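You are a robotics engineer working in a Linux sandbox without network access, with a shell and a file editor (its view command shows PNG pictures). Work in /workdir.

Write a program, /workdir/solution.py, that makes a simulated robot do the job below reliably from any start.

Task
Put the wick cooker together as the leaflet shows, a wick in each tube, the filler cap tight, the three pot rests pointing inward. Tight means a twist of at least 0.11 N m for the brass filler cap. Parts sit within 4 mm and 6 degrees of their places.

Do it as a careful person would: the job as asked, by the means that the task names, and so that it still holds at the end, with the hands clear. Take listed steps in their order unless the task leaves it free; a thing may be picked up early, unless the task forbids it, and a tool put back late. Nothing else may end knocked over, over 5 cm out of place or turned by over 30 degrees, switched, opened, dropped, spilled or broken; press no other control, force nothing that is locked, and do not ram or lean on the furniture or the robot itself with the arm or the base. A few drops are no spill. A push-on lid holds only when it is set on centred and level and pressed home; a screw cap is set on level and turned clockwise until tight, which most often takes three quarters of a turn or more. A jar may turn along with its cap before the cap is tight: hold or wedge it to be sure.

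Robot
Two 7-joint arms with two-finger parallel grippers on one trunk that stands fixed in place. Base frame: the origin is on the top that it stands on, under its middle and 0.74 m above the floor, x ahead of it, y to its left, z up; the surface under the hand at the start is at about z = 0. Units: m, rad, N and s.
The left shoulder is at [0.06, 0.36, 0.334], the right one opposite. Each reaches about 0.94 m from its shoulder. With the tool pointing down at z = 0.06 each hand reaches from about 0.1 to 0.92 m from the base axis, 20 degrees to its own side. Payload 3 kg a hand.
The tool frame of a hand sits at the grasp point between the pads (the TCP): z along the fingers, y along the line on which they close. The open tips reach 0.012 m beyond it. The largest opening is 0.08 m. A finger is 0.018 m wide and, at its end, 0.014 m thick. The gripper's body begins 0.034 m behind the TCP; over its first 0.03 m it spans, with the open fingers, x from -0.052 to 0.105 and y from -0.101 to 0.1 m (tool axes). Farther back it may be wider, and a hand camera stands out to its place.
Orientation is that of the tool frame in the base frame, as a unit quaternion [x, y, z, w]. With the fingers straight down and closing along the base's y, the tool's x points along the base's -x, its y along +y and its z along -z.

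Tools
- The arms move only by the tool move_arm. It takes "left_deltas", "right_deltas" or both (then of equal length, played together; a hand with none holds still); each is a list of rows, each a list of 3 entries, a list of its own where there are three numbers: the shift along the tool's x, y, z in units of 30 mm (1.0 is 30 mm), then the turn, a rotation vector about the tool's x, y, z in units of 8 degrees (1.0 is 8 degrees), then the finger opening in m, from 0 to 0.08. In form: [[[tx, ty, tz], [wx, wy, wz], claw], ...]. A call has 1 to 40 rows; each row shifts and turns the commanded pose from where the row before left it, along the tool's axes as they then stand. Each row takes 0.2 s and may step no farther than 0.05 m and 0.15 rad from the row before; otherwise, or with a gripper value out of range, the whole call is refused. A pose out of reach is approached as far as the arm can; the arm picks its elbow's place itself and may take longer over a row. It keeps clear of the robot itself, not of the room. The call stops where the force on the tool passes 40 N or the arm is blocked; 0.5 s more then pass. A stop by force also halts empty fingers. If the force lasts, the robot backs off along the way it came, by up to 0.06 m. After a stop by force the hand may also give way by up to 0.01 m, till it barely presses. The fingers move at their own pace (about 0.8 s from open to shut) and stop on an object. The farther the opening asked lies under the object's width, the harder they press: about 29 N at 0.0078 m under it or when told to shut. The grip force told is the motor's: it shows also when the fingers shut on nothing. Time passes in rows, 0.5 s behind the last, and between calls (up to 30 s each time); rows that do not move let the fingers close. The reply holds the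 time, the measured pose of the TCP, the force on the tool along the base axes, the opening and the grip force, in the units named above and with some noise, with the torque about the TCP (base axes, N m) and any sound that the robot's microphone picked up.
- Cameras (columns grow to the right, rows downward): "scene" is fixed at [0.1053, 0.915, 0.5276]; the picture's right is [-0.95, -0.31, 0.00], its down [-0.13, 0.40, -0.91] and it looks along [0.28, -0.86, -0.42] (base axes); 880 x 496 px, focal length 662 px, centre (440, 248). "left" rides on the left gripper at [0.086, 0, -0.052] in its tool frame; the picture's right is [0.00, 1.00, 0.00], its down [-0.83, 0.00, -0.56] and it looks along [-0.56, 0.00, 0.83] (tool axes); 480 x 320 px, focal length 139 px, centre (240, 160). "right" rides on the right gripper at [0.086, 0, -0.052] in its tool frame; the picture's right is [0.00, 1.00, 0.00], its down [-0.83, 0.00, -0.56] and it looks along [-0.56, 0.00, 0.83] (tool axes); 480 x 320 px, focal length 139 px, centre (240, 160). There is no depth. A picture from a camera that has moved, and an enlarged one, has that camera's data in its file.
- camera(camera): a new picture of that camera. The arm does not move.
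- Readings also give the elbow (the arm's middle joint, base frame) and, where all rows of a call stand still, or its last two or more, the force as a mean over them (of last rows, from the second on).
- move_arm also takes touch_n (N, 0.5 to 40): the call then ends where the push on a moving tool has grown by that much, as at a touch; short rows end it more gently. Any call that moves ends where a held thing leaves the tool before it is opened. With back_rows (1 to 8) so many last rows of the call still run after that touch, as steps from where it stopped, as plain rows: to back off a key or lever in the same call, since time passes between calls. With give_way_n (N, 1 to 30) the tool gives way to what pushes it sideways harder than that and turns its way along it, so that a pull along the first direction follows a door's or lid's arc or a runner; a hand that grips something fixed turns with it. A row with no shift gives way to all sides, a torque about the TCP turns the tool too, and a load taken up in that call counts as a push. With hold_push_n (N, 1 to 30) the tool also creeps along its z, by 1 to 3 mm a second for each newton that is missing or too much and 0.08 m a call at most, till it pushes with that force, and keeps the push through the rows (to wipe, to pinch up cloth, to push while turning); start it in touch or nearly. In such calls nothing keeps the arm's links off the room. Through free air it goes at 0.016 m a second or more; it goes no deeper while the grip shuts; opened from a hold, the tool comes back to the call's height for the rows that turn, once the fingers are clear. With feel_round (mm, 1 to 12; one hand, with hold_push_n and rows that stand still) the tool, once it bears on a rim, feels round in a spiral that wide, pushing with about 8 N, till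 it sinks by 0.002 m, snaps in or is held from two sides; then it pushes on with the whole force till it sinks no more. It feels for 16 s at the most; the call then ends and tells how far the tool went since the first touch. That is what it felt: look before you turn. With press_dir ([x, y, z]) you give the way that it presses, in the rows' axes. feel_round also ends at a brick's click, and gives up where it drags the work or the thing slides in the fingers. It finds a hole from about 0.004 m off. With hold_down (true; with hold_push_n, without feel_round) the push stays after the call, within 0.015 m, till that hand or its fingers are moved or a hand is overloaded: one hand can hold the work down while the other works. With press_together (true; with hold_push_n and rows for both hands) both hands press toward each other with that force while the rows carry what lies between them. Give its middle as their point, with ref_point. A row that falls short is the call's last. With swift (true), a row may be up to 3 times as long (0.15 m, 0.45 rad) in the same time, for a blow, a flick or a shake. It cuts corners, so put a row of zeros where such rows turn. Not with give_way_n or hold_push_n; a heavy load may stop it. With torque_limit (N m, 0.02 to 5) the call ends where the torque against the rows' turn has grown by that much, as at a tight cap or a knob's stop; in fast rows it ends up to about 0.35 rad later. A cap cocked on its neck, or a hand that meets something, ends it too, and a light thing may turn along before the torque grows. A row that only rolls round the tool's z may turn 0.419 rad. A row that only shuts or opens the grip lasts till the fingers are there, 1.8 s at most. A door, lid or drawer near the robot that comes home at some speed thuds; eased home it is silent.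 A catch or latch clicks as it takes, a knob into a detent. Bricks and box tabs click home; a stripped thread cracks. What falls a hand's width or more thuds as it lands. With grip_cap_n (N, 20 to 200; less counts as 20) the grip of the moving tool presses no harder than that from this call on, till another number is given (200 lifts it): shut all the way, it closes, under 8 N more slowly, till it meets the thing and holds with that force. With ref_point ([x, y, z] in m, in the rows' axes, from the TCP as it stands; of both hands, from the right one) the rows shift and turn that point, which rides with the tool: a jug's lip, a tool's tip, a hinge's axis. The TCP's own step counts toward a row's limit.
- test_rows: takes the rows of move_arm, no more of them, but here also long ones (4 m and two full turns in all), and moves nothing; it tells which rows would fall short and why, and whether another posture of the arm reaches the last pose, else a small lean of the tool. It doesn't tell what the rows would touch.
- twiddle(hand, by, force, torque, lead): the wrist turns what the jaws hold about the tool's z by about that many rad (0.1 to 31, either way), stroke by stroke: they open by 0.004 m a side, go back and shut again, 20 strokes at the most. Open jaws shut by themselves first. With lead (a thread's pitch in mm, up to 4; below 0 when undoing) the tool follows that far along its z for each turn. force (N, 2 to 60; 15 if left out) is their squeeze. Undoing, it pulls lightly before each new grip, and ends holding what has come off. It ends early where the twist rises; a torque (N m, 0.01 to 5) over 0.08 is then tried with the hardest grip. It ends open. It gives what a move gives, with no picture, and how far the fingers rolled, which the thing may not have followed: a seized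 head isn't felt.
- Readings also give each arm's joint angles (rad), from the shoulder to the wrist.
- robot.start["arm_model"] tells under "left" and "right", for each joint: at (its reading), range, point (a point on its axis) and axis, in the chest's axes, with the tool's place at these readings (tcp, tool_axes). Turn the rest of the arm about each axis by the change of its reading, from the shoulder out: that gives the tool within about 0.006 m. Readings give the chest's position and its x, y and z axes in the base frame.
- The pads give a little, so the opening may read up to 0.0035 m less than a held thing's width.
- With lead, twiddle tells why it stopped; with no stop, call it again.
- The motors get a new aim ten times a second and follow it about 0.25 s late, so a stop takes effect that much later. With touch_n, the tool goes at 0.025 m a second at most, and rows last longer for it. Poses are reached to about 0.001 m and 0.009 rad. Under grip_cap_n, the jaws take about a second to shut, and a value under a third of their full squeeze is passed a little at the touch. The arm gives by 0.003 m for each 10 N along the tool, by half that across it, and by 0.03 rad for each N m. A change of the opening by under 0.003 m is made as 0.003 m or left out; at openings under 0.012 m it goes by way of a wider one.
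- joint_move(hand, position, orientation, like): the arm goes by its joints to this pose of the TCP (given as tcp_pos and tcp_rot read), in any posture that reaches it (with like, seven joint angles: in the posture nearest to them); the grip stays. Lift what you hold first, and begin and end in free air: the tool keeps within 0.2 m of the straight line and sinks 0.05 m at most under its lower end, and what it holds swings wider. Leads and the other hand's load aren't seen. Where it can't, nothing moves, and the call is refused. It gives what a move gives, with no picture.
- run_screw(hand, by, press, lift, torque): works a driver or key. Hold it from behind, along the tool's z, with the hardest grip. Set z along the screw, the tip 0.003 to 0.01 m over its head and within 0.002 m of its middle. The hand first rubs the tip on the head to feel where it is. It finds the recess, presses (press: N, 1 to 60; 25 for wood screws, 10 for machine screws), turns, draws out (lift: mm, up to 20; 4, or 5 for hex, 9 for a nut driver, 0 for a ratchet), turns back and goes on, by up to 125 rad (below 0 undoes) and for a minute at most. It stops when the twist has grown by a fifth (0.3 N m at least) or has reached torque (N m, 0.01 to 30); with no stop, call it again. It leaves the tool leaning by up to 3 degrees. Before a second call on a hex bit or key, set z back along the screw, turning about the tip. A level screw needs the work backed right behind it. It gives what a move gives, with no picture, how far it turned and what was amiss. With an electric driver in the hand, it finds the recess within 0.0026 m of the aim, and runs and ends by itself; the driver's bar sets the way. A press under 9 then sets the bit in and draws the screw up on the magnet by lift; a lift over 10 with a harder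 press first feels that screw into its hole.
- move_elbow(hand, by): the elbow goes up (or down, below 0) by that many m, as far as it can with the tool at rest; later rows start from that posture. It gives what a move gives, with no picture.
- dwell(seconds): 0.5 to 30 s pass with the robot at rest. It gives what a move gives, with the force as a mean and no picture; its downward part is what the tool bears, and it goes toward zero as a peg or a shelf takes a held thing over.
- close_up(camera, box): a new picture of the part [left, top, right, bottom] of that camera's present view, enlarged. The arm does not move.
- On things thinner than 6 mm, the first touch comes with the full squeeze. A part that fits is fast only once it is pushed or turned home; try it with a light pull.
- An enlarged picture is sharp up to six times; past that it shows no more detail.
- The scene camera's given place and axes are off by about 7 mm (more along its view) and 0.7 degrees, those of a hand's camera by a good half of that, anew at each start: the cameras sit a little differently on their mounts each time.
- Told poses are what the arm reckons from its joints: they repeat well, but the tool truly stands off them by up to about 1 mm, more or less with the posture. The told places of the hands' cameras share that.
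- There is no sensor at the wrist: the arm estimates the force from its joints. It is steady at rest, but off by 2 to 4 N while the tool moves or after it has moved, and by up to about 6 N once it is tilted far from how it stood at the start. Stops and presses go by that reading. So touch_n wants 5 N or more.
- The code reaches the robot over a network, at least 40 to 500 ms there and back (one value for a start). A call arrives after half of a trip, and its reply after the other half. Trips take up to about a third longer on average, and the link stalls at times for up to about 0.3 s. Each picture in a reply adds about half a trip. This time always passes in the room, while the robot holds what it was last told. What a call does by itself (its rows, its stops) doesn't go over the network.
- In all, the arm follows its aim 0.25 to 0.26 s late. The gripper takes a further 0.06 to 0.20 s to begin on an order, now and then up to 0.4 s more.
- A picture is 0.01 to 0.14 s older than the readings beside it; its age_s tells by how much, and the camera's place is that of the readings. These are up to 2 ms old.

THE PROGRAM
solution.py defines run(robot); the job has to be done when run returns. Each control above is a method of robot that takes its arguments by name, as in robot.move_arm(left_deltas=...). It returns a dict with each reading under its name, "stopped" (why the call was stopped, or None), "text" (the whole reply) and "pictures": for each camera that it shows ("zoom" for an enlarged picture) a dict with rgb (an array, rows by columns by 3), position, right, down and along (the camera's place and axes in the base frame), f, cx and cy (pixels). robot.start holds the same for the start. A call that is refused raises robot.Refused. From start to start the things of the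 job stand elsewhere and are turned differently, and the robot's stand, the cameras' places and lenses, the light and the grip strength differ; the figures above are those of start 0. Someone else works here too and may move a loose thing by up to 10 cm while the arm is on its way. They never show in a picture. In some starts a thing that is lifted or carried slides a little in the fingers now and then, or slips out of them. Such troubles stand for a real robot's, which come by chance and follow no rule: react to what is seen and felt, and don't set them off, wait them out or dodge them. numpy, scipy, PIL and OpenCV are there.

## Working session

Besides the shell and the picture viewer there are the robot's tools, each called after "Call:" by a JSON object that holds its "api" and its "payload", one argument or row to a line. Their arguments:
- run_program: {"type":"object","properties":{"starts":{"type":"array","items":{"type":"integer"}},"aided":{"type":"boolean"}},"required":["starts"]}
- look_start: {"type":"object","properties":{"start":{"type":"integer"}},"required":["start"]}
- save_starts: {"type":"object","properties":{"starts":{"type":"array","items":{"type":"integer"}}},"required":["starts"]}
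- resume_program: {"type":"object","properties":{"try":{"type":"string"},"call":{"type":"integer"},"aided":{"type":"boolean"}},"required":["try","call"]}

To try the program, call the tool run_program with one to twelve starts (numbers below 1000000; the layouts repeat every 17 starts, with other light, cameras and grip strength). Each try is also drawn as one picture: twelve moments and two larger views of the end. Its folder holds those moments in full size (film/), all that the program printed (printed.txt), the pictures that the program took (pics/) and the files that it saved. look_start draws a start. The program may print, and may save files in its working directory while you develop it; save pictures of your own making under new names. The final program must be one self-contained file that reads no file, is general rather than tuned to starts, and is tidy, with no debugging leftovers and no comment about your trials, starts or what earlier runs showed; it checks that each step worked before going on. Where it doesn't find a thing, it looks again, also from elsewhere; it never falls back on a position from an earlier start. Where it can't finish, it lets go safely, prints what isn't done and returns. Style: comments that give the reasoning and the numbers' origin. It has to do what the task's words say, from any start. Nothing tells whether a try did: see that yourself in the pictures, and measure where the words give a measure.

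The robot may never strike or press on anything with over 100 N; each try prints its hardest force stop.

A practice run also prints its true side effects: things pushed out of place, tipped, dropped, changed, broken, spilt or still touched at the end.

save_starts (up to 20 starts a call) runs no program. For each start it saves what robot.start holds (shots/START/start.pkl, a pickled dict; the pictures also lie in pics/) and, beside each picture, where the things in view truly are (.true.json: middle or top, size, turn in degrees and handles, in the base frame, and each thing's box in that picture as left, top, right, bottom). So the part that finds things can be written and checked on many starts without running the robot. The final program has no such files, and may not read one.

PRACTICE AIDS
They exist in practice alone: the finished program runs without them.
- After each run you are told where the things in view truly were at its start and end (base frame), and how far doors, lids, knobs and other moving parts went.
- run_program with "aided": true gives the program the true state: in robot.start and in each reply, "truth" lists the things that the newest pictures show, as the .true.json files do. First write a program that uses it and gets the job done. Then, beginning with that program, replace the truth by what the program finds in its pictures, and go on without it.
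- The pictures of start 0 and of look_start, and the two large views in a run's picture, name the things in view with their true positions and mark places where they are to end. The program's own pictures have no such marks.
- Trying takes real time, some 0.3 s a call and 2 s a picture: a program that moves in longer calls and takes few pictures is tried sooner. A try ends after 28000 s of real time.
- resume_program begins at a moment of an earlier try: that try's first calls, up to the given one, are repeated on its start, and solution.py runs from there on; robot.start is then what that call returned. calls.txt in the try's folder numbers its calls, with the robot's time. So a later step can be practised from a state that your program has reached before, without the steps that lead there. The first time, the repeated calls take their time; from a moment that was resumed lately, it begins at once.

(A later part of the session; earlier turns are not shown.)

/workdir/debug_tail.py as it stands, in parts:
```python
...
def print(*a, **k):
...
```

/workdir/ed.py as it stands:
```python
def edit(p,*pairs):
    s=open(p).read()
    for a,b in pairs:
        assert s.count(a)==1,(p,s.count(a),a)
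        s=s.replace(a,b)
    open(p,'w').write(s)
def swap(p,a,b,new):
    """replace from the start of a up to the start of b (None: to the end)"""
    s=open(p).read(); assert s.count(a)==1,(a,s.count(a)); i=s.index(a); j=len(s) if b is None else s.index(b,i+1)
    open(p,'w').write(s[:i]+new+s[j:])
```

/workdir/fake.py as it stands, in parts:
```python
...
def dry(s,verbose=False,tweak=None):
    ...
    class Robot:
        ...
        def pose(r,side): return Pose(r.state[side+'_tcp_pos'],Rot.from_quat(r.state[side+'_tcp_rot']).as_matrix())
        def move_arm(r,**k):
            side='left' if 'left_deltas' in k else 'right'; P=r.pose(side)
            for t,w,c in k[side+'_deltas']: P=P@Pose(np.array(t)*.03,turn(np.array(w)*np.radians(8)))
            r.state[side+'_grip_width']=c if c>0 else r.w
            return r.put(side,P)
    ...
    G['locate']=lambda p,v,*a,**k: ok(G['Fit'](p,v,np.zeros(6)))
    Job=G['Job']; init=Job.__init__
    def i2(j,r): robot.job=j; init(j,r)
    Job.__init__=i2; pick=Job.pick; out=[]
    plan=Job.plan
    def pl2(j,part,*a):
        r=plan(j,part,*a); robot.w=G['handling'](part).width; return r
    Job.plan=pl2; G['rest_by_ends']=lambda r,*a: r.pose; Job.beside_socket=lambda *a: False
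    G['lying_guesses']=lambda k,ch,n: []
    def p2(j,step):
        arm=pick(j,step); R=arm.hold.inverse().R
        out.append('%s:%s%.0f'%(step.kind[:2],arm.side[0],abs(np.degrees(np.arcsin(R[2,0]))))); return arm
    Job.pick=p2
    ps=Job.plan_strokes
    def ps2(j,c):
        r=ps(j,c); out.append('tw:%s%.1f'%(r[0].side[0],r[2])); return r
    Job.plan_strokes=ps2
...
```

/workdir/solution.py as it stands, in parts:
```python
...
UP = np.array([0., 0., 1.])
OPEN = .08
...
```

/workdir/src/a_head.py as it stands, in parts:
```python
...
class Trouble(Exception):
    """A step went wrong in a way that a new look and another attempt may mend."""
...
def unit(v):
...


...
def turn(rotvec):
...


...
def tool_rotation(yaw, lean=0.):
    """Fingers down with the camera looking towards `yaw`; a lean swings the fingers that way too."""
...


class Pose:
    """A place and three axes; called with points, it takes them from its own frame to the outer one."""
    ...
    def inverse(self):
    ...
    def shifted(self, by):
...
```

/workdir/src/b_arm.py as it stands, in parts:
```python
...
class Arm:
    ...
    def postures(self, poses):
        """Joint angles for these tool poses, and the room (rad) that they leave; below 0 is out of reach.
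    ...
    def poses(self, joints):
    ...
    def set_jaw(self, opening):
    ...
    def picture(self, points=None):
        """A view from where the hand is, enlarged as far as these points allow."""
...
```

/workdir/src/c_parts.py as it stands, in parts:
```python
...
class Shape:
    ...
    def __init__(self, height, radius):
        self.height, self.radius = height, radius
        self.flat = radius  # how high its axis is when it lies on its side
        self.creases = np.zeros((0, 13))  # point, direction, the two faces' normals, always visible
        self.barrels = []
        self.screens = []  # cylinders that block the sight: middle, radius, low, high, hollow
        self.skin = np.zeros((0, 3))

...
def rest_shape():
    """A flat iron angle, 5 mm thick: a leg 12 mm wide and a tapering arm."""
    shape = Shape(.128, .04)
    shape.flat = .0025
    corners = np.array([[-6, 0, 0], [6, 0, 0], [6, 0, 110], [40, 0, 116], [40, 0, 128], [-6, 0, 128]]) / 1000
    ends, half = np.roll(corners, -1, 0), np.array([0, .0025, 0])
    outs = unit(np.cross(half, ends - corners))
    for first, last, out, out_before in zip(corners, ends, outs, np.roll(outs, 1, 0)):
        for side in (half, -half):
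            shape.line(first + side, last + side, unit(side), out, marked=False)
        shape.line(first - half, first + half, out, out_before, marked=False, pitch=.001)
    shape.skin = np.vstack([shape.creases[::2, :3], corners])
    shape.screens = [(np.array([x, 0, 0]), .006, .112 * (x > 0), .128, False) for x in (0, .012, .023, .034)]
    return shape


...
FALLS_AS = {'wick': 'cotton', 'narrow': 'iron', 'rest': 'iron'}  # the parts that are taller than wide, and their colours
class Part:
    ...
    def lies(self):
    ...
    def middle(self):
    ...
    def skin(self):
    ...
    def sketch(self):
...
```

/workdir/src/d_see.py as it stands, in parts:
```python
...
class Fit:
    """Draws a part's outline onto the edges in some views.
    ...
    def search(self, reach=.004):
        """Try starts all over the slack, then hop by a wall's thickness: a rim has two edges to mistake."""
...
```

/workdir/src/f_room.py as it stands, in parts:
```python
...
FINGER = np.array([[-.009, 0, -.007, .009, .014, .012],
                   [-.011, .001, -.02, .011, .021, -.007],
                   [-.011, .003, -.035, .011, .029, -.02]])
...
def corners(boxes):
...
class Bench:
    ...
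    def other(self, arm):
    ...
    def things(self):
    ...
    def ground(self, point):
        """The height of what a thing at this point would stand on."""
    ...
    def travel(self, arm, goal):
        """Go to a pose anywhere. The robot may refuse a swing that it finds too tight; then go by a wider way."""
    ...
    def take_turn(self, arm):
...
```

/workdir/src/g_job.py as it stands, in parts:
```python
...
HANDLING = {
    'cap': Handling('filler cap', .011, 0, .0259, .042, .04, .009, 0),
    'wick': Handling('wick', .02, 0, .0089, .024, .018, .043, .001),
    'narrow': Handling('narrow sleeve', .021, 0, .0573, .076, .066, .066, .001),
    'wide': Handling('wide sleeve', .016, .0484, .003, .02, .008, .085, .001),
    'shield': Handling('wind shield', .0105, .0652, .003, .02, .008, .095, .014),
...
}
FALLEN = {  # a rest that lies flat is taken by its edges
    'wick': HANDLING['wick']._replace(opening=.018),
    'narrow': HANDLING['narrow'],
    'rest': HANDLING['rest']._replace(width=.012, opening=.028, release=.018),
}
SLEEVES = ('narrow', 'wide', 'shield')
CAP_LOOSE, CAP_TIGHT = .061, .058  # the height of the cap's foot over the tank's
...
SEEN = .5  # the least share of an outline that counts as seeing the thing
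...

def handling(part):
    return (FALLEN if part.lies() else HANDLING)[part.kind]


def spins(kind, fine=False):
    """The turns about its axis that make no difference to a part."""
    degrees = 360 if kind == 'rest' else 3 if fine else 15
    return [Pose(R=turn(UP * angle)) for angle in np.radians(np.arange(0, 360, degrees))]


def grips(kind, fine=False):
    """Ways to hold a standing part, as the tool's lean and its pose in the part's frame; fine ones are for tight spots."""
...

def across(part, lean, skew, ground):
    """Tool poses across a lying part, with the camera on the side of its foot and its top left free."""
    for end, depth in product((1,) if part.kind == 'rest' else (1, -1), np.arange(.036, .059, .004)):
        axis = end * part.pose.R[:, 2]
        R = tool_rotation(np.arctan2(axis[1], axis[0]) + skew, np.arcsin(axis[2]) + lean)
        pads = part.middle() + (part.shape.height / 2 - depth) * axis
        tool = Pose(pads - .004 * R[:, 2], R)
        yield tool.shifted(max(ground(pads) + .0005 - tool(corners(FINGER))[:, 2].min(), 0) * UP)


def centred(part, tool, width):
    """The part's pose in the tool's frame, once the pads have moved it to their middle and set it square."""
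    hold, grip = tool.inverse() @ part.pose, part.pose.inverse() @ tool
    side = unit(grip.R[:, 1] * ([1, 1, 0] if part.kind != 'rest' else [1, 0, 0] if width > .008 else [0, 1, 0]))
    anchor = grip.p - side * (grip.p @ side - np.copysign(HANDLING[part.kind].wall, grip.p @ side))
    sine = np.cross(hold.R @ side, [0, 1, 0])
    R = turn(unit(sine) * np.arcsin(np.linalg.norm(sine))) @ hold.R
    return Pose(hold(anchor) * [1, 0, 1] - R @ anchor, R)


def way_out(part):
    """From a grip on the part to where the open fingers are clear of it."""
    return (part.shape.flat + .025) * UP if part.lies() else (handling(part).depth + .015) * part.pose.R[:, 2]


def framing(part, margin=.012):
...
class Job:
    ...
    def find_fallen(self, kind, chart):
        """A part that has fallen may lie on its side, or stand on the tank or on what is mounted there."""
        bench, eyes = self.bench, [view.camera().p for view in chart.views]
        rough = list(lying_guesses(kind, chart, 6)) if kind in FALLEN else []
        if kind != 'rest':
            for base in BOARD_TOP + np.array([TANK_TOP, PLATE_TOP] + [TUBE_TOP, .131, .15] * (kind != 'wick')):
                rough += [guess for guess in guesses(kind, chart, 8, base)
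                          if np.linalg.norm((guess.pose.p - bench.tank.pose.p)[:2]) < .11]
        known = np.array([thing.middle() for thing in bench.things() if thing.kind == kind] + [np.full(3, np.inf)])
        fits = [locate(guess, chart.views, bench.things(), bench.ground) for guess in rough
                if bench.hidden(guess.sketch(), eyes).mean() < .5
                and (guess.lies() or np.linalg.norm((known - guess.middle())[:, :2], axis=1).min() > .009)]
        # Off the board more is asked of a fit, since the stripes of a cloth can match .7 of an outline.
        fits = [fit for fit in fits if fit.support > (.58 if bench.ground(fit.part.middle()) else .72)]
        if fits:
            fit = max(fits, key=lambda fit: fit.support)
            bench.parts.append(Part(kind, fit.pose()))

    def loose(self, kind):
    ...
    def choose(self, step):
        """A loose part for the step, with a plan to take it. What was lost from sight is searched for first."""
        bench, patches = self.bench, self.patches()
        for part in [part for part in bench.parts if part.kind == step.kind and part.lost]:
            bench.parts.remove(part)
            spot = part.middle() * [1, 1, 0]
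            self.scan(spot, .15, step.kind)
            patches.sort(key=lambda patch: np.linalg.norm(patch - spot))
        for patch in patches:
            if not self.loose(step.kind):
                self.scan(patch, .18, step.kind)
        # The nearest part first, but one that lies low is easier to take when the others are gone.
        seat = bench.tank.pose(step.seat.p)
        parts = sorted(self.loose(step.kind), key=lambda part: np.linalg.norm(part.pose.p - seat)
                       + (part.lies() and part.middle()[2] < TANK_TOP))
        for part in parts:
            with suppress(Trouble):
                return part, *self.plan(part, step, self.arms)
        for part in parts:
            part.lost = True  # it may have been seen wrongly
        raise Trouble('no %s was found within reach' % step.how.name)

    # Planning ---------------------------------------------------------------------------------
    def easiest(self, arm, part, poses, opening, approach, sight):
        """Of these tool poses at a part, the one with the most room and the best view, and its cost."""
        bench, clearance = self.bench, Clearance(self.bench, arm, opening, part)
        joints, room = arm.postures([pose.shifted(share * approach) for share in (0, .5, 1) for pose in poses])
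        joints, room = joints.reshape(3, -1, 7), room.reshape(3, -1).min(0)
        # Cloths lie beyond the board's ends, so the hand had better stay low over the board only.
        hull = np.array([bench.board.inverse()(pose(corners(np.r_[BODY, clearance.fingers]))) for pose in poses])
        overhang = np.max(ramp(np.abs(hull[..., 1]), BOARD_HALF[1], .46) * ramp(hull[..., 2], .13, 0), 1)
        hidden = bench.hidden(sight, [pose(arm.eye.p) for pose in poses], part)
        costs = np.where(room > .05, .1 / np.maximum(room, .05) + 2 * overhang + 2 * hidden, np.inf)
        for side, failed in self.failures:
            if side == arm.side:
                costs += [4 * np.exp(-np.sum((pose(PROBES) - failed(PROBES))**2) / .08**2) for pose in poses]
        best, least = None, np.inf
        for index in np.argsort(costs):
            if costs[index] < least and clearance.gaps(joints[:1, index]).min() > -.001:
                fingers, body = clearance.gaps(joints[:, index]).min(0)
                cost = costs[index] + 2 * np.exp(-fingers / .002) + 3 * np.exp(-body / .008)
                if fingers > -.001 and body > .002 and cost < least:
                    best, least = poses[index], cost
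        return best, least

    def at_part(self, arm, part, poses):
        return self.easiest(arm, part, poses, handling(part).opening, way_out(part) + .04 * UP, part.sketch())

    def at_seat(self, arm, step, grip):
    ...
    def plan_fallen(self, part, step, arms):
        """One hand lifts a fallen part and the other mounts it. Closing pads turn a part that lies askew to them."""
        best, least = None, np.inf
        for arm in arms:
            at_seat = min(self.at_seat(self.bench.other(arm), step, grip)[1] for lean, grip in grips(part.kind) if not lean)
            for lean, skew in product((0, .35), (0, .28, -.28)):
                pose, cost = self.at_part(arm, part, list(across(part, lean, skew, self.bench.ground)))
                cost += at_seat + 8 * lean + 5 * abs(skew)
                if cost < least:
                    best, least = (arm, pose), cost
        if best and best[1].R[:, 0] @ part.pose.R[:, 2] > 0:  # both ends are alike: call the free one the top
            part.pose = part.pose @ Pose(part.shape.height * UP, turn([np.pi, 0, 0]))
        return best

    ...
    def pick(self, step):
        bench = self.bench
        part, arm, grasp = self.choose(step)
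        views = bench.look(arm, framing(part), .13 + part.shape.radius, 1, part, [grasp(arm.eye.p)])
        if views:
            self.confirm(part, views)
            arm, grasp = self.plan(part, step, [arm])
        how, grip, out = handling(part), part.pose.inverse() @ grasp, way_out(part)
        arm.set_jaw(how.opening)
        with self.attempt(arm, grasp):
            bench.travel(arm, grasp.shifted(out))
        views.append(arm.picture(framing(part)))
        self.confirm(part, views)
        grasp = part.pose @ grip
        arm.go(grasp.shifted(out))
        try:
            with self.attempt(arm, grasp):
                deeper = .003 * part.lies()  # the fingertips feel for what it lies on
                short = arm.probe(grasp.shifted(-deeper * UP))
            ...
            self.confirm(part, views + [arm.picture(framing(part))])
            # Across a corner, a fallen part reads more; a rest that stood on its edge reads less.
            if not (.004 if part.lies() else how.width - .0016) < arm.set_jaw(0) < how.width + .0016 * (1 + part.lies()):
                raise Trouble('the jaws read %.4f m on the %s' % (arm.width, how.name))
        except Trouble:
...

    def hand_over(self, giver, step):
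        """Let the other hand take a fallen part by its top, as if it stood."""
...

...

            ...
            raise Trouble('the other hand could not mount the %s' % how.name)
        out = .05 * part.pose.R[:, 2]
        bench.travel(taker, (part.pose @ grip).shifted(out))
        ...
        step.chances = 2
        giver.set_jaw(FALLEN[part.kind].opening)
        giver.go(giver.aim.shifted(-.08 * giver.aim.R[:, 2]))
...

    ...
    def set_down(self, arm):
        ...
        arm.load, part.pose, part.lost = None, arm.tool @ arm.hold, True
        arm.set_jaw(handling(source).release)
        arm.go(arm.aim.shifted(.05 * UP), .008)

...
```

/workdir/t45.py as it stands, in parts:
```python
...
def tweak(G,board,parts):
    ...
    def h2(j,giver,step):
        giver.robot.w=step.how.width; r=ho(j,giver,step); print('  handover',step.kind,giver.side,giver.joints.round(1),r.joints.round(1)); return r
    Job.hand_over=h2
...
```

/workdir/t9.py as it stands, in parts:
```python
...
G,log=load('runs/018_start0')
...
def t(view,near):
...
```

```bash
cd /workdir && python - <<'E'
from ed import edit
edit('fake.py',("r.state[side+'_grip_width']=c if c>0 else r.w","r.state[side+'_grip_width']=c if c>0 else r.width.setdefault(side,r.w)\n            if c>0: r.width.pop(side,None)"),
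("abs(np.degrees(np.arcsin(R[2,0])))","abs(np.degrees(np.arcsin(R[2,0].clip(-1,1))))"),
("    G['lying_guesses']=lambda k,ch,n: []","    Job.find_fallen=lambda *a: None"))
E
cat > t46.py <<'E'
"""how often a part that lies at random on the board can be planned for"""
import sys,fake,numpy as np
from scipy.spatial import KDTree
def tweak(G,board,parts):
    rng=np.random.default_rng(s); Pose,turn,UP,Part=G['Pose'],G['turn'],G['UP'],G['Part']
    Job=G['Job']; ch=Job.choose
    def c2(j,step):
        L=j.loose(step.kind); b=j.bench
        if step.kind in G['FALLEN'] and len(L)==1:
            p=L[0]; keep=p.pose; res=[]
            pts=np.vstack([t.skin() for t in b.things() if t is not p]+[b.holders]); tree=KDTree(pts[pts[:,2]<.07][:,:2])
            while len(res)<30:
                at=keep.p*[1,1,0]+np.r_[rng.normal(0,.05,2),0]; at[2]=b.ground(at)+p.shape.flat
                p.pose=Pose(at,turn(UP*rng.uniform(0,6.3))@turn([rng.choice([-1,1])*np.pi/2,0,0]))@Pose(-p.shape.height/2*UP)
                if at[2]>.045 or tree.query(p.skin()[:,:2])[0].min()<.003: continue
                r=j.plan_fallen(p,step,j.arms); res.append(r[0].side[0] if r else '-')
                if not r and V: print('   ',step.kind,board.inverse()(at).round(3),(p.pose.R[:,2]@board.R).round(2))
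            print(s,step.kind,''.join(res)); p.pose=keep
        return ch(j,step)
    Job.choose=c2
V='v' in sys.argv
for s in map(int,[a for a in sys.argv[1:] if a!='v']): fake.dry(s,tweak=tweak)
E
export OMP_NUM_THREADS=1 OPENBLAS_NUM_THREADS=1; (python t46.py 0 1 2 > v/o1.txt 2>&1 & python t46.py v 11 12 > v/o2.txt 2>&1; wait); cat v/o1.txt v/o2.txt | grep -v "The cooker" | cut -c1-200
```

```text
0 wick lll--llllllllll-l-lllll-llllrl
0 narrow l--l-l------ll--lrllll--ll--l-
0 rest r-lr---rr--rlr-rrlrllrrll-rrlr
0 ca:r12 tw:r2.0 wi:l0 wi:l12 wi:l0 wi:l12 wi:l0 wi:l0 na:r12 wi:r0 sh:l0 sp:l0 re:r0 re:r0 re:l0 calls 283 pics 142 98s
1 wick lllllllllllllllllll-llll-llll-
1 narrow r--rrrrrr-rr-r-r------rrrr-r-r
1 rest -ll-lrrll-r--lll-l--rlll-rlrrl
1 ca:r0 tw:l2.0 wi:l0 wi:l12 wi:l0 wi:l0 wi:l0 wi:l0 na:r12 wi:l24 sh:l0 sp:l0 re:r0 re:r0 re:r0 calls 280 pics 143 103s
2 wick ---l---lllllll-lll-l--lll--l--
2 narrow rrrrrrrrrrrrrr-r-rrrr-rrrrr-r-
2 rest rrr---rrrrrlrr-rrr-rr-rl-rrrr-
2 ca:r0 tw:l2.0 wi:l0 wi:l0 wi:l0 wi:l0 wi:l0 wi:l0 na:r0 wi:l0 sh:l0 sp:l12 re:r0 re:r0 re:l0 calls 296 pics 144 120s
    wick [-0.161 -0.246  0.004] [0.09 1.   0.  ]
    wick [-0.16  -0.264  0.004] [0.2  0.98 0.  ]
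    wick [-0.031 -0.236  0.012] [-0.11  0.99  0.  ]
    wick [-0.022 -0.176  0.012] [0.79 0.61 0.  ]
    wick [ 0.02  -0.263  0.012] [-0.84  0.53  0.  ]
    wick [-0.019 -0.138  0.012] [-0.99  0.11  0.  ]
    wick [-0.192 -0.338  0.004] [-0.39  0.92  0.  ]
    wick [-0.044 -0.215  0.012] [-0.79  0.62  0.  ]
    wick [-0.121 -0.165  0.012] [ 0.7  -0.71  0.  ]
11 wick l-l-llllll--lllllll--ll-l-lll-
    wick [-0.081 -0.382  0.004] [-0.99 -0.11  0.  ]
    wick [-0.024 -0.249  0.012] [-0.07 -1.    0.  ]
11 wick llllllllllll-lllllllll-lllllll
    narrow [-0.193  0.377  0.029] [-0.63 -0.78  0.  ]
    narrow [-0.102  0.391  0.029] [-0.48 -0.88  0.  ]
    narrow [-0.151  0.363  0.029] [ 0.95 -0.31  0.  ]
    narrow [-0.167  0.41   0.029] [ 0.09 -1.    0.  ]
    narrow [-0.153  0.306  0.029] [ 0.91 -0.43  0.  ]
    narrow [-0.289  0.397  0.029] [-0.55 -0.83  0.  ]
    narrow [-0.16   0.398  0.029] [0.99 0.16 0.  ]
    narrow [-0.273  0.334  0.029] [0.92 0.38 0.  ]
    narrow [-0.259  0.375  0.029] [-0.68 -0.73  0.  ]
    narrow [-0.101  0.34   0.037] [-0.16  0.99  0.  ]
    narrow [-0.127  0.324  0.037] [-0.99 -0.14  0.  ]
    narrow [-0.126  0.34   0.037] [-0.96 -0.29  0.  ]
    narrow [-0.111  0.371  0.029] [ 0.66 -0.75  0.  ]
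    narrow [-0.178  0.433  0.029] [1.   0.06 0.  ]
    narrow [-0.129  0.318  0.037] [0.47 0.88 0.  ]
    narrow [-0.143  0.359  0.037] [-0.95  0.32  0.  ]
    narrow [-0.179  0.341  0.029] [0.83 0.56 0.  ]
    narrow [-0.267  0.368  0.029] [-0.97  0.24  0.  ]
    narrow [-0.174  0.364  0.029] [0.71 0.7  0.  ]
    narrow [-0.131  0.368  0.029] [0.95 0.32 0.  ]
    narrow [-0.151  0.335  0.029] [ 0.68 -0.73  0.  ]
    narrow [-0.175  0.419  0.029] [-0.34  0.94  0.  ]
    narrow [-0.086  0.376  0.029] [-0.16  0.99  0.  ]
    narrow [-0.163  0.393  0.029] [ 0.09 -1.    0.  ]
    narrow [-0.223  0.344  0.029] [0.71 0.7  0.  ]
    narrow [-0.209  0.283  0.029] [1.   0.06 0.  ]
    narrow [-0.223  0.437  0.029] [ 0.86 -0.51  0.  ]
    narrow [-0.174  0.337  0.029] [-0.42  0.91  0.  ]
11 narrow --------l------------r--------
    rest [ 0.152 -0.252  0.002] [-0.12  0.99  0.  ]
    rest [ 0.187 -0.229  0.002] [-0.67 -0.75  0.  ]
    rest [ 0.115 -0.197  0.01 ] [-0.08  1.    0.  ]
    rest [ 0.098 -0.241  0.01 ] [-1.   -0.09  0.  ]
    rest [ 0.153 -0.272  0.002] [ 0.39 -0.92  0.  ]
    rest [ 0.165 -0.313  0.002] [-0.5   0.86  0.  ]
11 rest lr-r--rrrlrrrlrllll-llr-r-llrl
11 ca:r0 tw:l1.2 wi:l0 wi:l0 wi:l0 wi:l0 wi:l0 wi:l0 na:r24 wi:r0 sh:l0 sp:r0 re:r0 re:l0 re:r0 calls 368 pics 177 123s
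    wick [-0.176 -0.27   0.004] [-0.78 -0.63  0.  ]
    wick [-0.087 -0.362  0.004] [-1.   -0.04  0.  ]
    wick [-0.154 -0.177  0.004] [0.21 0.98 0.  ]
    wick [-0.138 -0.333  0.012] [ 0.74 -0.68  0.  ]
    wick [-0.131 -0.362  0.004] [-0.22  0.98  0.  ]
    wick [-0.136 -0.204  0.012] [-0.16 -0.99  0.  ]
    wick [-0.157 -0.343  0.004] [0.4  0.92 0.  ]
    wick [-0.088 -0.343  0.012] [-0.59  0.81  0.  ]
    wick [-0.166 -0.324  0.004] [-0.92  0.39  0.  ]
    wick [-0.132 -0.277  0.012] [ 0.13 -0.99  0.  ]
    wick [-0.181 -0.215  0.004] [0.65 0.76 0.  ]
    wick [-0.122 -0.239  0.012] [-0.98  0.19  0.  ]
    wick [-0.076 -0.2    0.012] [1.   0.01 0.  ]
    wick [-0.161 -0.221  0.004] [0.41 0.91 0.  ]
    wick [-0.183 -0.242  0.004] [-0.05  1.    0.  ]
    wick [-0.194 -0.309  0.004] [0.8 0.6 0. ]
    wick [-0.117 -0.296  0.012] [-0.43  0.9   0.  ]
    wick [-0.217 -0.329  0.004] [-0.96 -0.26  0.  ]
    wick [-0.091 -0.324  0.012] [-0.25  0.97  0.  ]
    wick [-0.167 -0.262  0.004] [ 0.91 -0.41  0.  ]
    wick [-0.156 -0.316  0.004] [0.5  0.87 0.  ]
    wick [-0.096 -0.339  0.012] [-0.22  0.98  0.  ]
12 wick ----l-----ll--ll-l------l----l
    narrow [-0.131  0.446  0.029] [-0.67 -0.74  0.  ]
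    narrow [-0.116  0.365  0.029] [-0.95  0.31  0.  ]
    narrow [-0.063  0.364  0.029] [0.86 0.51 0.  ]
    narrow [-0.113  0.383  0.029] [-1.   -0.09  0.  ]
    narrow [-0.135  0.427  0.029] [1.   0.05 0.  ]
    narrow [-0.187  0.307  0.029] [-0.72 -0.69  0.  ]
    narrow [-0.159  0.392  0.029] [-0.12  0.99  0.  ]
    narrow [-0.145  0.4    0.029] [-0.95 -0.32  0.  ]
    narrow [-0.117  0.374  0.029] [ 0.79 -0.61  0.  ]
    narrow [-0.118  0.401  0.029] [-0.82 -0.58  0.  ]
    narrow [-0.078  0.461  0.029] [-0.99 -0.13  0.  ]
    narrow [-0.104  0.325  0.037] [0.97 0.23 0.  ]
    narrow [-0.022  0.383  0.029] [-0.98  0.18  0.  ]
    narrow [-0.007  0.301  0.037] [ 0.45 -0.89  0.  ]
    narrow [-0.074  0.356  0.037] [-0.06  1.    0.  ]
    narrow [-0.119  0.409  0.029] [-0.58  0.81  0.  ]
    narrow [-0.096  0.34   0.037] [0.2  0.98 0.  ]
    narrow [-0.115  0.332  0.037] [ 0.9  -0.43  0.  ]
    narrow [-0.148  0.404  0.029] [0.89 0.45 0.  ]
    narrow [0.    0.443 0.029] [-0.1  -0.99  0.  ]
    narrow [-0.145  0.38   0.029] [ 0.98 -0.18  0.  ]
    narrow [-0.089  0.444  0.029] [-0.91  0.42  0.  ]
    narrow [-0.192  0.41   0.029] [0.89 0.47 0.  ]
    narrow [-0.145  0.331  0.037] [-1.   -0.09  0.  ]
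    narrow [-0.096  0.439  0.029] [-0.98  0.22  0.  ]
    narrow [-0.095  0.382  0.029] [-0.54 -0.84  0.  ]
    narrow [-0.171  0.477  0.029] [-0.27  0.96  0.  ]
    narrow [-0.113  0.37   0.029] [ 0.77 -0.64  0.  ]
12 narrow r----------r------------------
    rest [ 0.173 -0.414  0.002] [-0.79 -0.61  0.  ]
    rest [ 0.169 -0.296  0.002] [-0.93  0.38  0.  ]
    rest [ 0.153 -0.318  0.002] [ 0.08 -1.    0.  ]
    rest [ 0.165 -0.301  0.002] [0.17 0.98 0.  ]
    rest [ 0.208 -0.285  0.002] [-0.24 -0.97  0.  ]
    rest [ 0.189 -0.239  0.002] [ 0.8 -0.6  0. ]
    rest [ 0.088 -0.188  0.01 ] [ 0.97 -0.22  0.  ]
    rest [ 0.159 -0.253  0.002] [-0.55  0.83  0.  ]
    rest [ 0.168 -0.316  0.002] [0.69 0.72 0.  ]
12 rest llllllll-ll-ll-ll--lll-lll---l
12 ca:l0 tw:l1.2 wi:l12 wi:l24 wi:l0 wi:l12 wi:l0 wi:l0 na:l48 wi:r0 sh:l0 sp:l0 re:r0 re:l0 re:r0 calls 301 pics 141 103s
```

```bash
cd /workdir && python - <<'E'
from ed import edit,swap
g='src/g_job.py'
swap(g,"FALLEN = {","SLEEVES =","")
swap(g,"def handling(part):","def spins(",'''def opening_for(part, tool):
    """How far the jaws open to go round a part; a lying one may be askew to the 18 mm wide pads."""
    if not part.lies():
        return HANDLING[part.kind].opening
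    sine = abs(tool.R[:, 1] @ part.pose.R[:, 2])
    return (part.shape.girth + .018 * sine) / np.sqrt(1 - sine**2) + .009


''')
swap(g,"def across(","def centred(",'''def across(part, lean, skew, ground):
    """Tool poses across a lying part, which leave 36 mm at the end that the fingers lean to for the other hand."""
    for end, depth in product((1,) if part.kind == 'rest' else (1, -1), np.arange(.036, .059, .004)):
        axis = end * part.pose.R[:, 2]
        R = tool_rotation(np.arctan2(axis[1], axis[0]) + skew, np.arcsin(axis[2]) + lean)
        pads = part.middle() + (part.shape.height / 2 - depth) * axis * (-1 if lean < 0 else 1)
        tool = Pose(pads - .004 * R[:, 2], R)
        yield tool.shifted(max(ground(pads) + .0005 - tool(corners(FINGER))[:, 2].min(), 0) * UP)


def meeting_poses(hold, towards, y):
    """Poses for a hand that holds a part out to the other one. Together the hands form a V that points ahead and down."""
    def axes(middle, side):
        return np.c_[middle, side, np.cross(middle, side)]

    own = axes(unit(UP - hold.R[:, 2]), unit(UP + hold.R[:, 2]))
    return [Pose([x, y, .26], turn([0, -pitch, 0]) @ turn([roll, 0, 0]) @ axes(-UP, [0, towards, 0]) @ own.T)
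            for x, pitch, roll in product((.42, .46, .5), (0, .3, .6, .9), (0, .25, -.25))]


''')
edit(g,("(handling(part).depth + .015)","(HANDLING[part.kind].depth + .015)"),
("if kind in FALLEN else []","if kind in FALLS_AS else []"),
("""        return self.easiest(arm, part, poses, handling(part).opening, way_out(part) + .04 * UP, part.sketch())
""","""        opening = opening_for(part, poses[0])
        if opening > OPEN:
            return None, np.inf
        return self.easiest(arm, part, poses, opening, way_out(part) + .04 * UP, part.sketch())
"""),
("""        how, grip, out = handling(part), part.pose.inverse() @ grasp, way_out(part)
        arm.set_jaw(how.opening)
""","""        how, grip, out, opening = step.how, part.pose.inverse() @ grasp, way_out(part), opening_for(part, grasp)
        arm.set_jaw(opening)
"""),
("""            # Across a corner, a fallen part reads more; a rest that stood on its edge reads less.
            if not (.004 if part.lies() else how.width - .0016) < arm.set_jaw(0) < how.width + .0016 * (1 + part.lies()):
""","""            if not how.width - .0016 < arm.set_jaw(0) < (part.shape.girth if part.lies() else how.width) + .0016:
"""),
("""            part.lost = True
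            arm.set_jaw(how.opening)
""","""            part.lost = True
            arm.set_jaw(opening)
"""),
("arm.set_jaw(handling(source).release)","arm.set_jaw(opening_for(source, home))"),
)
swap(g,"            for lean, skew in product((0, .35)","        return best\n\n    @contextmanager",'''            # Leaning the other way would put the camera where the other hand's palm needs to be for a rest.
            for lean, skew in product((0, .35) + (-.35, -.7) * (part.kind != 'rest'), (0, .28, -.28, .55, -.55, .8, -.8)):
                cost = at_seat + 5 * abs(lean) + 5 * abs(skew)
                if cost < least:
                    pose, at_part = self.at_part(arm, part, list(across(part, lean, skew, self.bench.ground)))
                    if cost + at_part < least:
                        best, least, free_end = (arm, pose), cost + at_part, np.copysign(1, -lean - 1e-9) * pose.R[:, 0]
        if best and free_end @ part.pose.R[:, 2] < 0:  # both ends are alike: call the free one the top
            part.pose = part.pose @ Pose(part.shape.height * UP, turn([np.pi, 0, 0]))
''')
swap(g,"    def hand_over(self","        out = .05 * part.pose.R[:, 2]",'''    def plan_meeting(self, giver, taker, step):
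        """The giver's pose and the taker's grip that leave both arms the most room."""
        def away(grip):  # how far the taker's camera points away from the giver
            return (giver.hold @ grip).R[2, 0]

        usable = [grip for lean, grip in grips(step.kind) if not lean and self.at_seat(taker, step, grip)[0]]
        usable = [max((spin @ grip for spin in spins(step.kind)), key=away) for grip in usable]
        y = self.bench.tank.pose.p[1]
        y += np.copysign(.18, giver.tool.p[1] - y)  # beside the tank, so that nothing could fall into it
        options = [(pose, grip) for grip in usable if away(grip) > -.5
                   for pose in meeting_poses(giver.hold, np.sign(taker.pivots[0][1]), y)]
        if options:
            room = np.minimum(giver.postures([pose for pose, _ in options])[1],
                              taker.postures([pose @ giver.hold @ grip for pose, grip in options])[1])
            if room.max() > .1:
                return options[room.argmax()]
        raise Trouble('the other hand could not take the %s over' % step.how.name)

    def hand_over(self, giver, step):
        """Let the other hand take a fallen part by its top, as if it stood."""
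        bench, part, how, taker = self.bench, giver.load, step.how, self.bench.other(giver)
        bench.take_turn(giver)
        part.pose = giver.tool @ giver.hold
        fit = Fit(part, [giver.picture(framing(part, .02))], [.003, .0005, .002, .05, .15, .03], giver.tool).search()
        if fit.support < SEEN:
            raise Trouble('the %s cannot be made out in the fingers' % how.name)
        giver.hold = giver.tool.inverse() @ fit.pose()
        meeting, grip = self.plan_meeting(giver, taker, step)
        taker.set_jaw(how.opening)
        bench.travel(giver, meeting)
        part.pose = giver.tool @ giver.hold
''')
edit(g,("giver.set_jaw(FALLEN[part.kind].opening)","giver.set_jaw(giver.grip + .016)"))
edit('src/c_parts.py',("        self.flat = radius  # how high its axis is when it lies on its side\n","        self.flat, self.girth = radius, 2 * radius  # lying on its side: the height of its axis, and its width\n"),
("    shape.flat = .0025\n","    shape.flat, shape.girth = .0025, .012\n"))
edit('fake.py',("robot.w=G['handling'](part).width","robot.w=part.shape.girth if part.lies() else G['HANDLING'][part.kind].width"))
edit('t45.py',("G['FALLEN']","G['FALLS_AS']"),("r.joints.round(1))","r.joints.round(1),giver.tool.R[:,2].round(2),r.tool.R[:,2].round(2),r.tool.p.round(2))"))
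edit('t46.py',("G['FALLEN']","G['FALLS_AS']"))
E
export OMP_NUM_THREADS=1 OPENBLAS_NUM_THREADS=1; (python t46.py 0 2 12 > v/o1.txt 2>&1 & python t45.py 0 1 2 11 12 15 > v/o2.txt 2>&1; wait); cat v/o1.txt v/o2.txt | grep -v "The cooker" | uniq | cut -c1-200
```

```text
0 wick lll-lllllllllllllllllllrllllll
0 narrow l--l-l------ll--lrllll--ll--l-
0 rest rrlr---rr--rlrrrrlrllrrllrrrlr
0 ca:r12 tw:r2.0 wi:l0 wi:l12 wi:l0 wi:l12 wi:l0 wi:l0 na:r12 wi:r0 sh:l0 sp:l0 re:r0 re:r0 re:l0 calls 283 pics 142 168s
2 wick ll-ll--lllllll-lll-ll-lll--l-l
2 narrow rrrrrrrrrrrrrr-r-rrrr-rrrrr-r-
2 rest rrr---rrrrrlrr-rrrlrr-rl-rrrr-
2 ca:r0 tw:l2.0 wi:l0 wi:l0 wi:l0 wi:l0 wi:l0 wi:l0 na:r0 wi:l0 sh:l0 sp:l12 re:r0 re:r0 re:l0 calls 296 pics 144 160s
12 wick --r-l---l-llllll-ll-l-l-lll-ll
12 narrow r----------r------------------
12 rest llllllll-ll-ll-ll--lll-lll---l
12 ca:l0 tw:l1.2 wi:l12 wi:l24 wi:l0 wi:l12 wi:l0 wi:l0 na:l48 wi:r0 sh:l0 sp:l0 re:r0 re:l0 re:r0 calls 301 pics 141 171s
  handover wick left [0.7 0.1 0.  2.2 1.  0.7 1.5] [ 0.1 -0.  -0.   2.5  1.4  1.2 -2.4] [-0.   -0.65 -0.76] [ 0.    0.94 -0.35] [ 0.5  -0.16  0.27]
Trying again: no narrow sleeve was found within reach.
  handover rest right [ 0.2 -0.2 -0.   2.5  1.   1.  -2. ] [ 0.7  0.1  0.   2.2  1.2  0.6 -0.2] [ 0.    0.71 -0.71] [ 0.   -0.71 -0.71] [ 0.5  -0.07  0.29]
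0 wi:l0 wi:l12 wi:l0 wi:l12 wi:l0 wi:l70 na:r12 wi:r0 sh:l0 sp:l0 re:r0 re:r0 re:r90 calls 282 pics 138 52s
Trying again: no wick was found within reach.
  handover narrow right [ 0.9  0.   0.   2.2  1.   0.5 -1.5] [-0.  -0.2 -0.   2.7  1.3  1.3 -2.5] [ 0.    0.65 -0.76] [ 0.   -0.94 -0.35] [0.42 0.2  0.27]
  handover rest right [ 0.  -0.2 -0.   2.5  0.9  1.1 -2.1] [ 0.8  0.2  0.   2.   1.1  0.6 -3.2] [ 0.    0.71 -0.71] [ 0.   -0.71 -0.71] [ 0.5  -0.14  0.29]
1 wi:l0 wi:l12 wi:l0 wi:l0 wi:l0 wi:l12 na:r70 wi:l24 sh:l0 sp:l0 re:r0 re:r0 re:r90 calls 283 pics 138 55s
  handover wick left [ 0.8  0.2  0.   2.   1.1  0.6 -1.6] [ 0.  -0.2 -0.   2.5  0.9  1.1 -2.1] [ 0.   -0.71 -0.71] [ 0.    0.71 -0.71] [ 0.5  -0.24  0.28]
  handover narrow right [ 0.7  0.1  0.   2.1  1.1  0.6 -1.7] [ 0.2 -0.2 -0.   2.5  1.   1.  -2.1] [ 0.    0.71 -0.71] [ 0.   -0.71 -0.71] [0.5  0.18 0.29]
  handover rest right [-0.  -0.2 -0.   2.4  0.9  1.2 -2.1] [ 0.8  0.4  0.1  1.9  1.1  0.5 -0.1] [ 0.    0.71 -0.71] [ 0.   -0.71 -0.71] [ 0.5  -0.19  0.27]
2 wi:l0 wi:l0 wi:l0 wi:l0 wi:l0 wi:l90 na:r90 wi:l0 sh:l0 sp:l12 re:r0 re:r0 re:r90 calls 287 pics 140 48s
  handover wick left [ 0.9  0.   0.   2.2  1.   0.5 -1.5] [-0.1 -0.2 -0.   2.7  1.3  1.3 -2.5] [ 0.   -0.65 -0.76] [-0.    0.94 -0.35] [ 0.42 -0.22  0.27]
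Trying again: no wick was found within reach.
  handover narrow right [ 0.9  0.   0.   2.2  1.   0.5 -1.5] [-0.1 -0.2 -0.   2.7  1.3  1.3 -2.5] [ 0.    0.65 -0.76] [-0.   -0.94 -0.35] [0.42 0.22 0.27]
  handover rest right [ 0.  -0.2 -0.   2.5  0.9  1.1 -2.1] [ 0.8  0.3  0.   2.   1.2  0.5 -0.1] [ 0.    0.71 -0.71] [ 0.   -0.71 -0.71] [ 0.5  -0.16  0.27]
11 wi:l0 wi:l0 wi:l70 wi:l0 wi:l0 wi:l0 na:r70 wi:r0 sh:l0 sp:r0 re:r0 re:l0 re:r90 calls 377 pics 176 57s
Trying again: no wick was found within reach.
Trying again: no narrow sleeve was found within reach.
  handover rest left [ 0.7  0.2  0.   2.1  1.1  0.6 -1.6] [ 0.1 -0.2 -0.   2.5  1.   1.  -0.5] [-0.   -0.71 -0.71] [ 0.    0.71 -0.71] [ 0.5  -0.22  0.29]
12 wi:l12 wi:r24 wi:l0 wi:l12 wi:l0 wi:l24 na:l48 wi:r0 sh:l0 sp:l0 re:r0 re:l0 re:l90 calls 291 pics 136 57s
Trying again: no wick was found within reach.
  handover narrow right [ 0.5 -0.1 -0.   2.4  1.1  0.8 -1.9] [ 0.5 -0.  -0.   2.3  1.1  0.7 -1.9] [ 0.    0.71 -0.71] [ 0.   -0.71 -0.71] [0.5  0.03 0.29]
  handover rest right [-0.4 -0.1 -0.   2.3  0.7  1.4 -2.3] [ 0.9  0.7  0.1  1.4  0.8  0.5 -2.8] [-0.    0.71 -0.71] [ 0.   -0.71 -0.71] [ 0.5  -0.34  0.27]
15 wi:l0 wi:l12 wi:r24 wi:r36 wi:r24 wi:l12 na:r90 wi:l24 sh:l0 sp:r12 re:r12 re:r0 re:r90 calls 300 pics 138 51s
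```

```bash
cd /workdir && wc -l src/*.py && cat xd.py && cat x40.py && cat build.py
```

```text
   94 src/a_head.py
  203 src/b_arm.py
  167 src/c_parts.py
  208 src/d_see.py
  217 src/e_find.py
  245 src/f_room.py
  654 src/g_job.py
 1788 total
"""python xd.py kinds drops share seed: drop practice build"""
import sys,glob
k,d,sh,seed=sys.argv[1:5]
x=open('x40.py').read().replace('= KINDS','= %r'%k.split(',')).replace('DROPS','(%s,)'%d).replace('SHARE',sh).replace('SEED',seed)
open('solution.py','w').write('\n\n'.join(open(f).read() for f in sorted(glob.glob('src/*.py')))+'\n'+x+open('debug_tail.py').read())
# practice: let go of parts on the way, to have fallen ones to recover
import os
_KINDS = KINDS
_rng = np.random.default_rng(SEED)
_steps = leaflet_steps
leaflet_steps = lambda: [s for s in _steps() if s.kind in _KINDS]
_swing, _drop = Arm.swing_to, {'due': False}
def _swing_to(arm, pose, joints):
    if arm.load and _drop['due']:
        _drop['due'] = False
        j = arm.joints + _rng.uniform(.05, SHARE) * (joints - arm.joints)
        _swing(arm, arm.poses(j[None])[0], j)
        if arm.load.kind == 'wick' and _rng.uniform() < .8: arm.go(Pose(arm.aim.p, turn(.4 * heading(_rng.uniform(0, 6.3))) @ arm.aim.R))
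        print('DROP', arm.load.kind, arm.tool.p)
        arm.set_jaw(min(arm.grip + .012, .08)); arm.set_jaw(0)
    _swing(arm, pose, joints)
Arm.swing_to = _swing_to
def run(robot):
    job = Job(robot)
    job.steps = _steps(); job.get_ready(); job.steps = leaflet_steps()
    for n, step in enumerate(job.steps):
        _drop['due'] = n in DROPS
        try: retry(6, job.mount, step)
        except Trouble as t:
            print('FAILED', step.kind, t)
            for arm in job.arms:
                if arm.load: job.set_down(arm)
    for arm in job.arms: job.bench.park(arm)
import glob,sys
parts=[open(f).read().strip('\n') for f in sorted(glob.glob('/workdir/src/*.py'))]
text='\n\n\n'.join(parts)+'\n'
if 'final' not in sys.argv: text+=open('/workdir/debug_tail.py').read()
open('/workdir/solution.py','w').write(text)
print(len(text.splitlines()),'lines')
```

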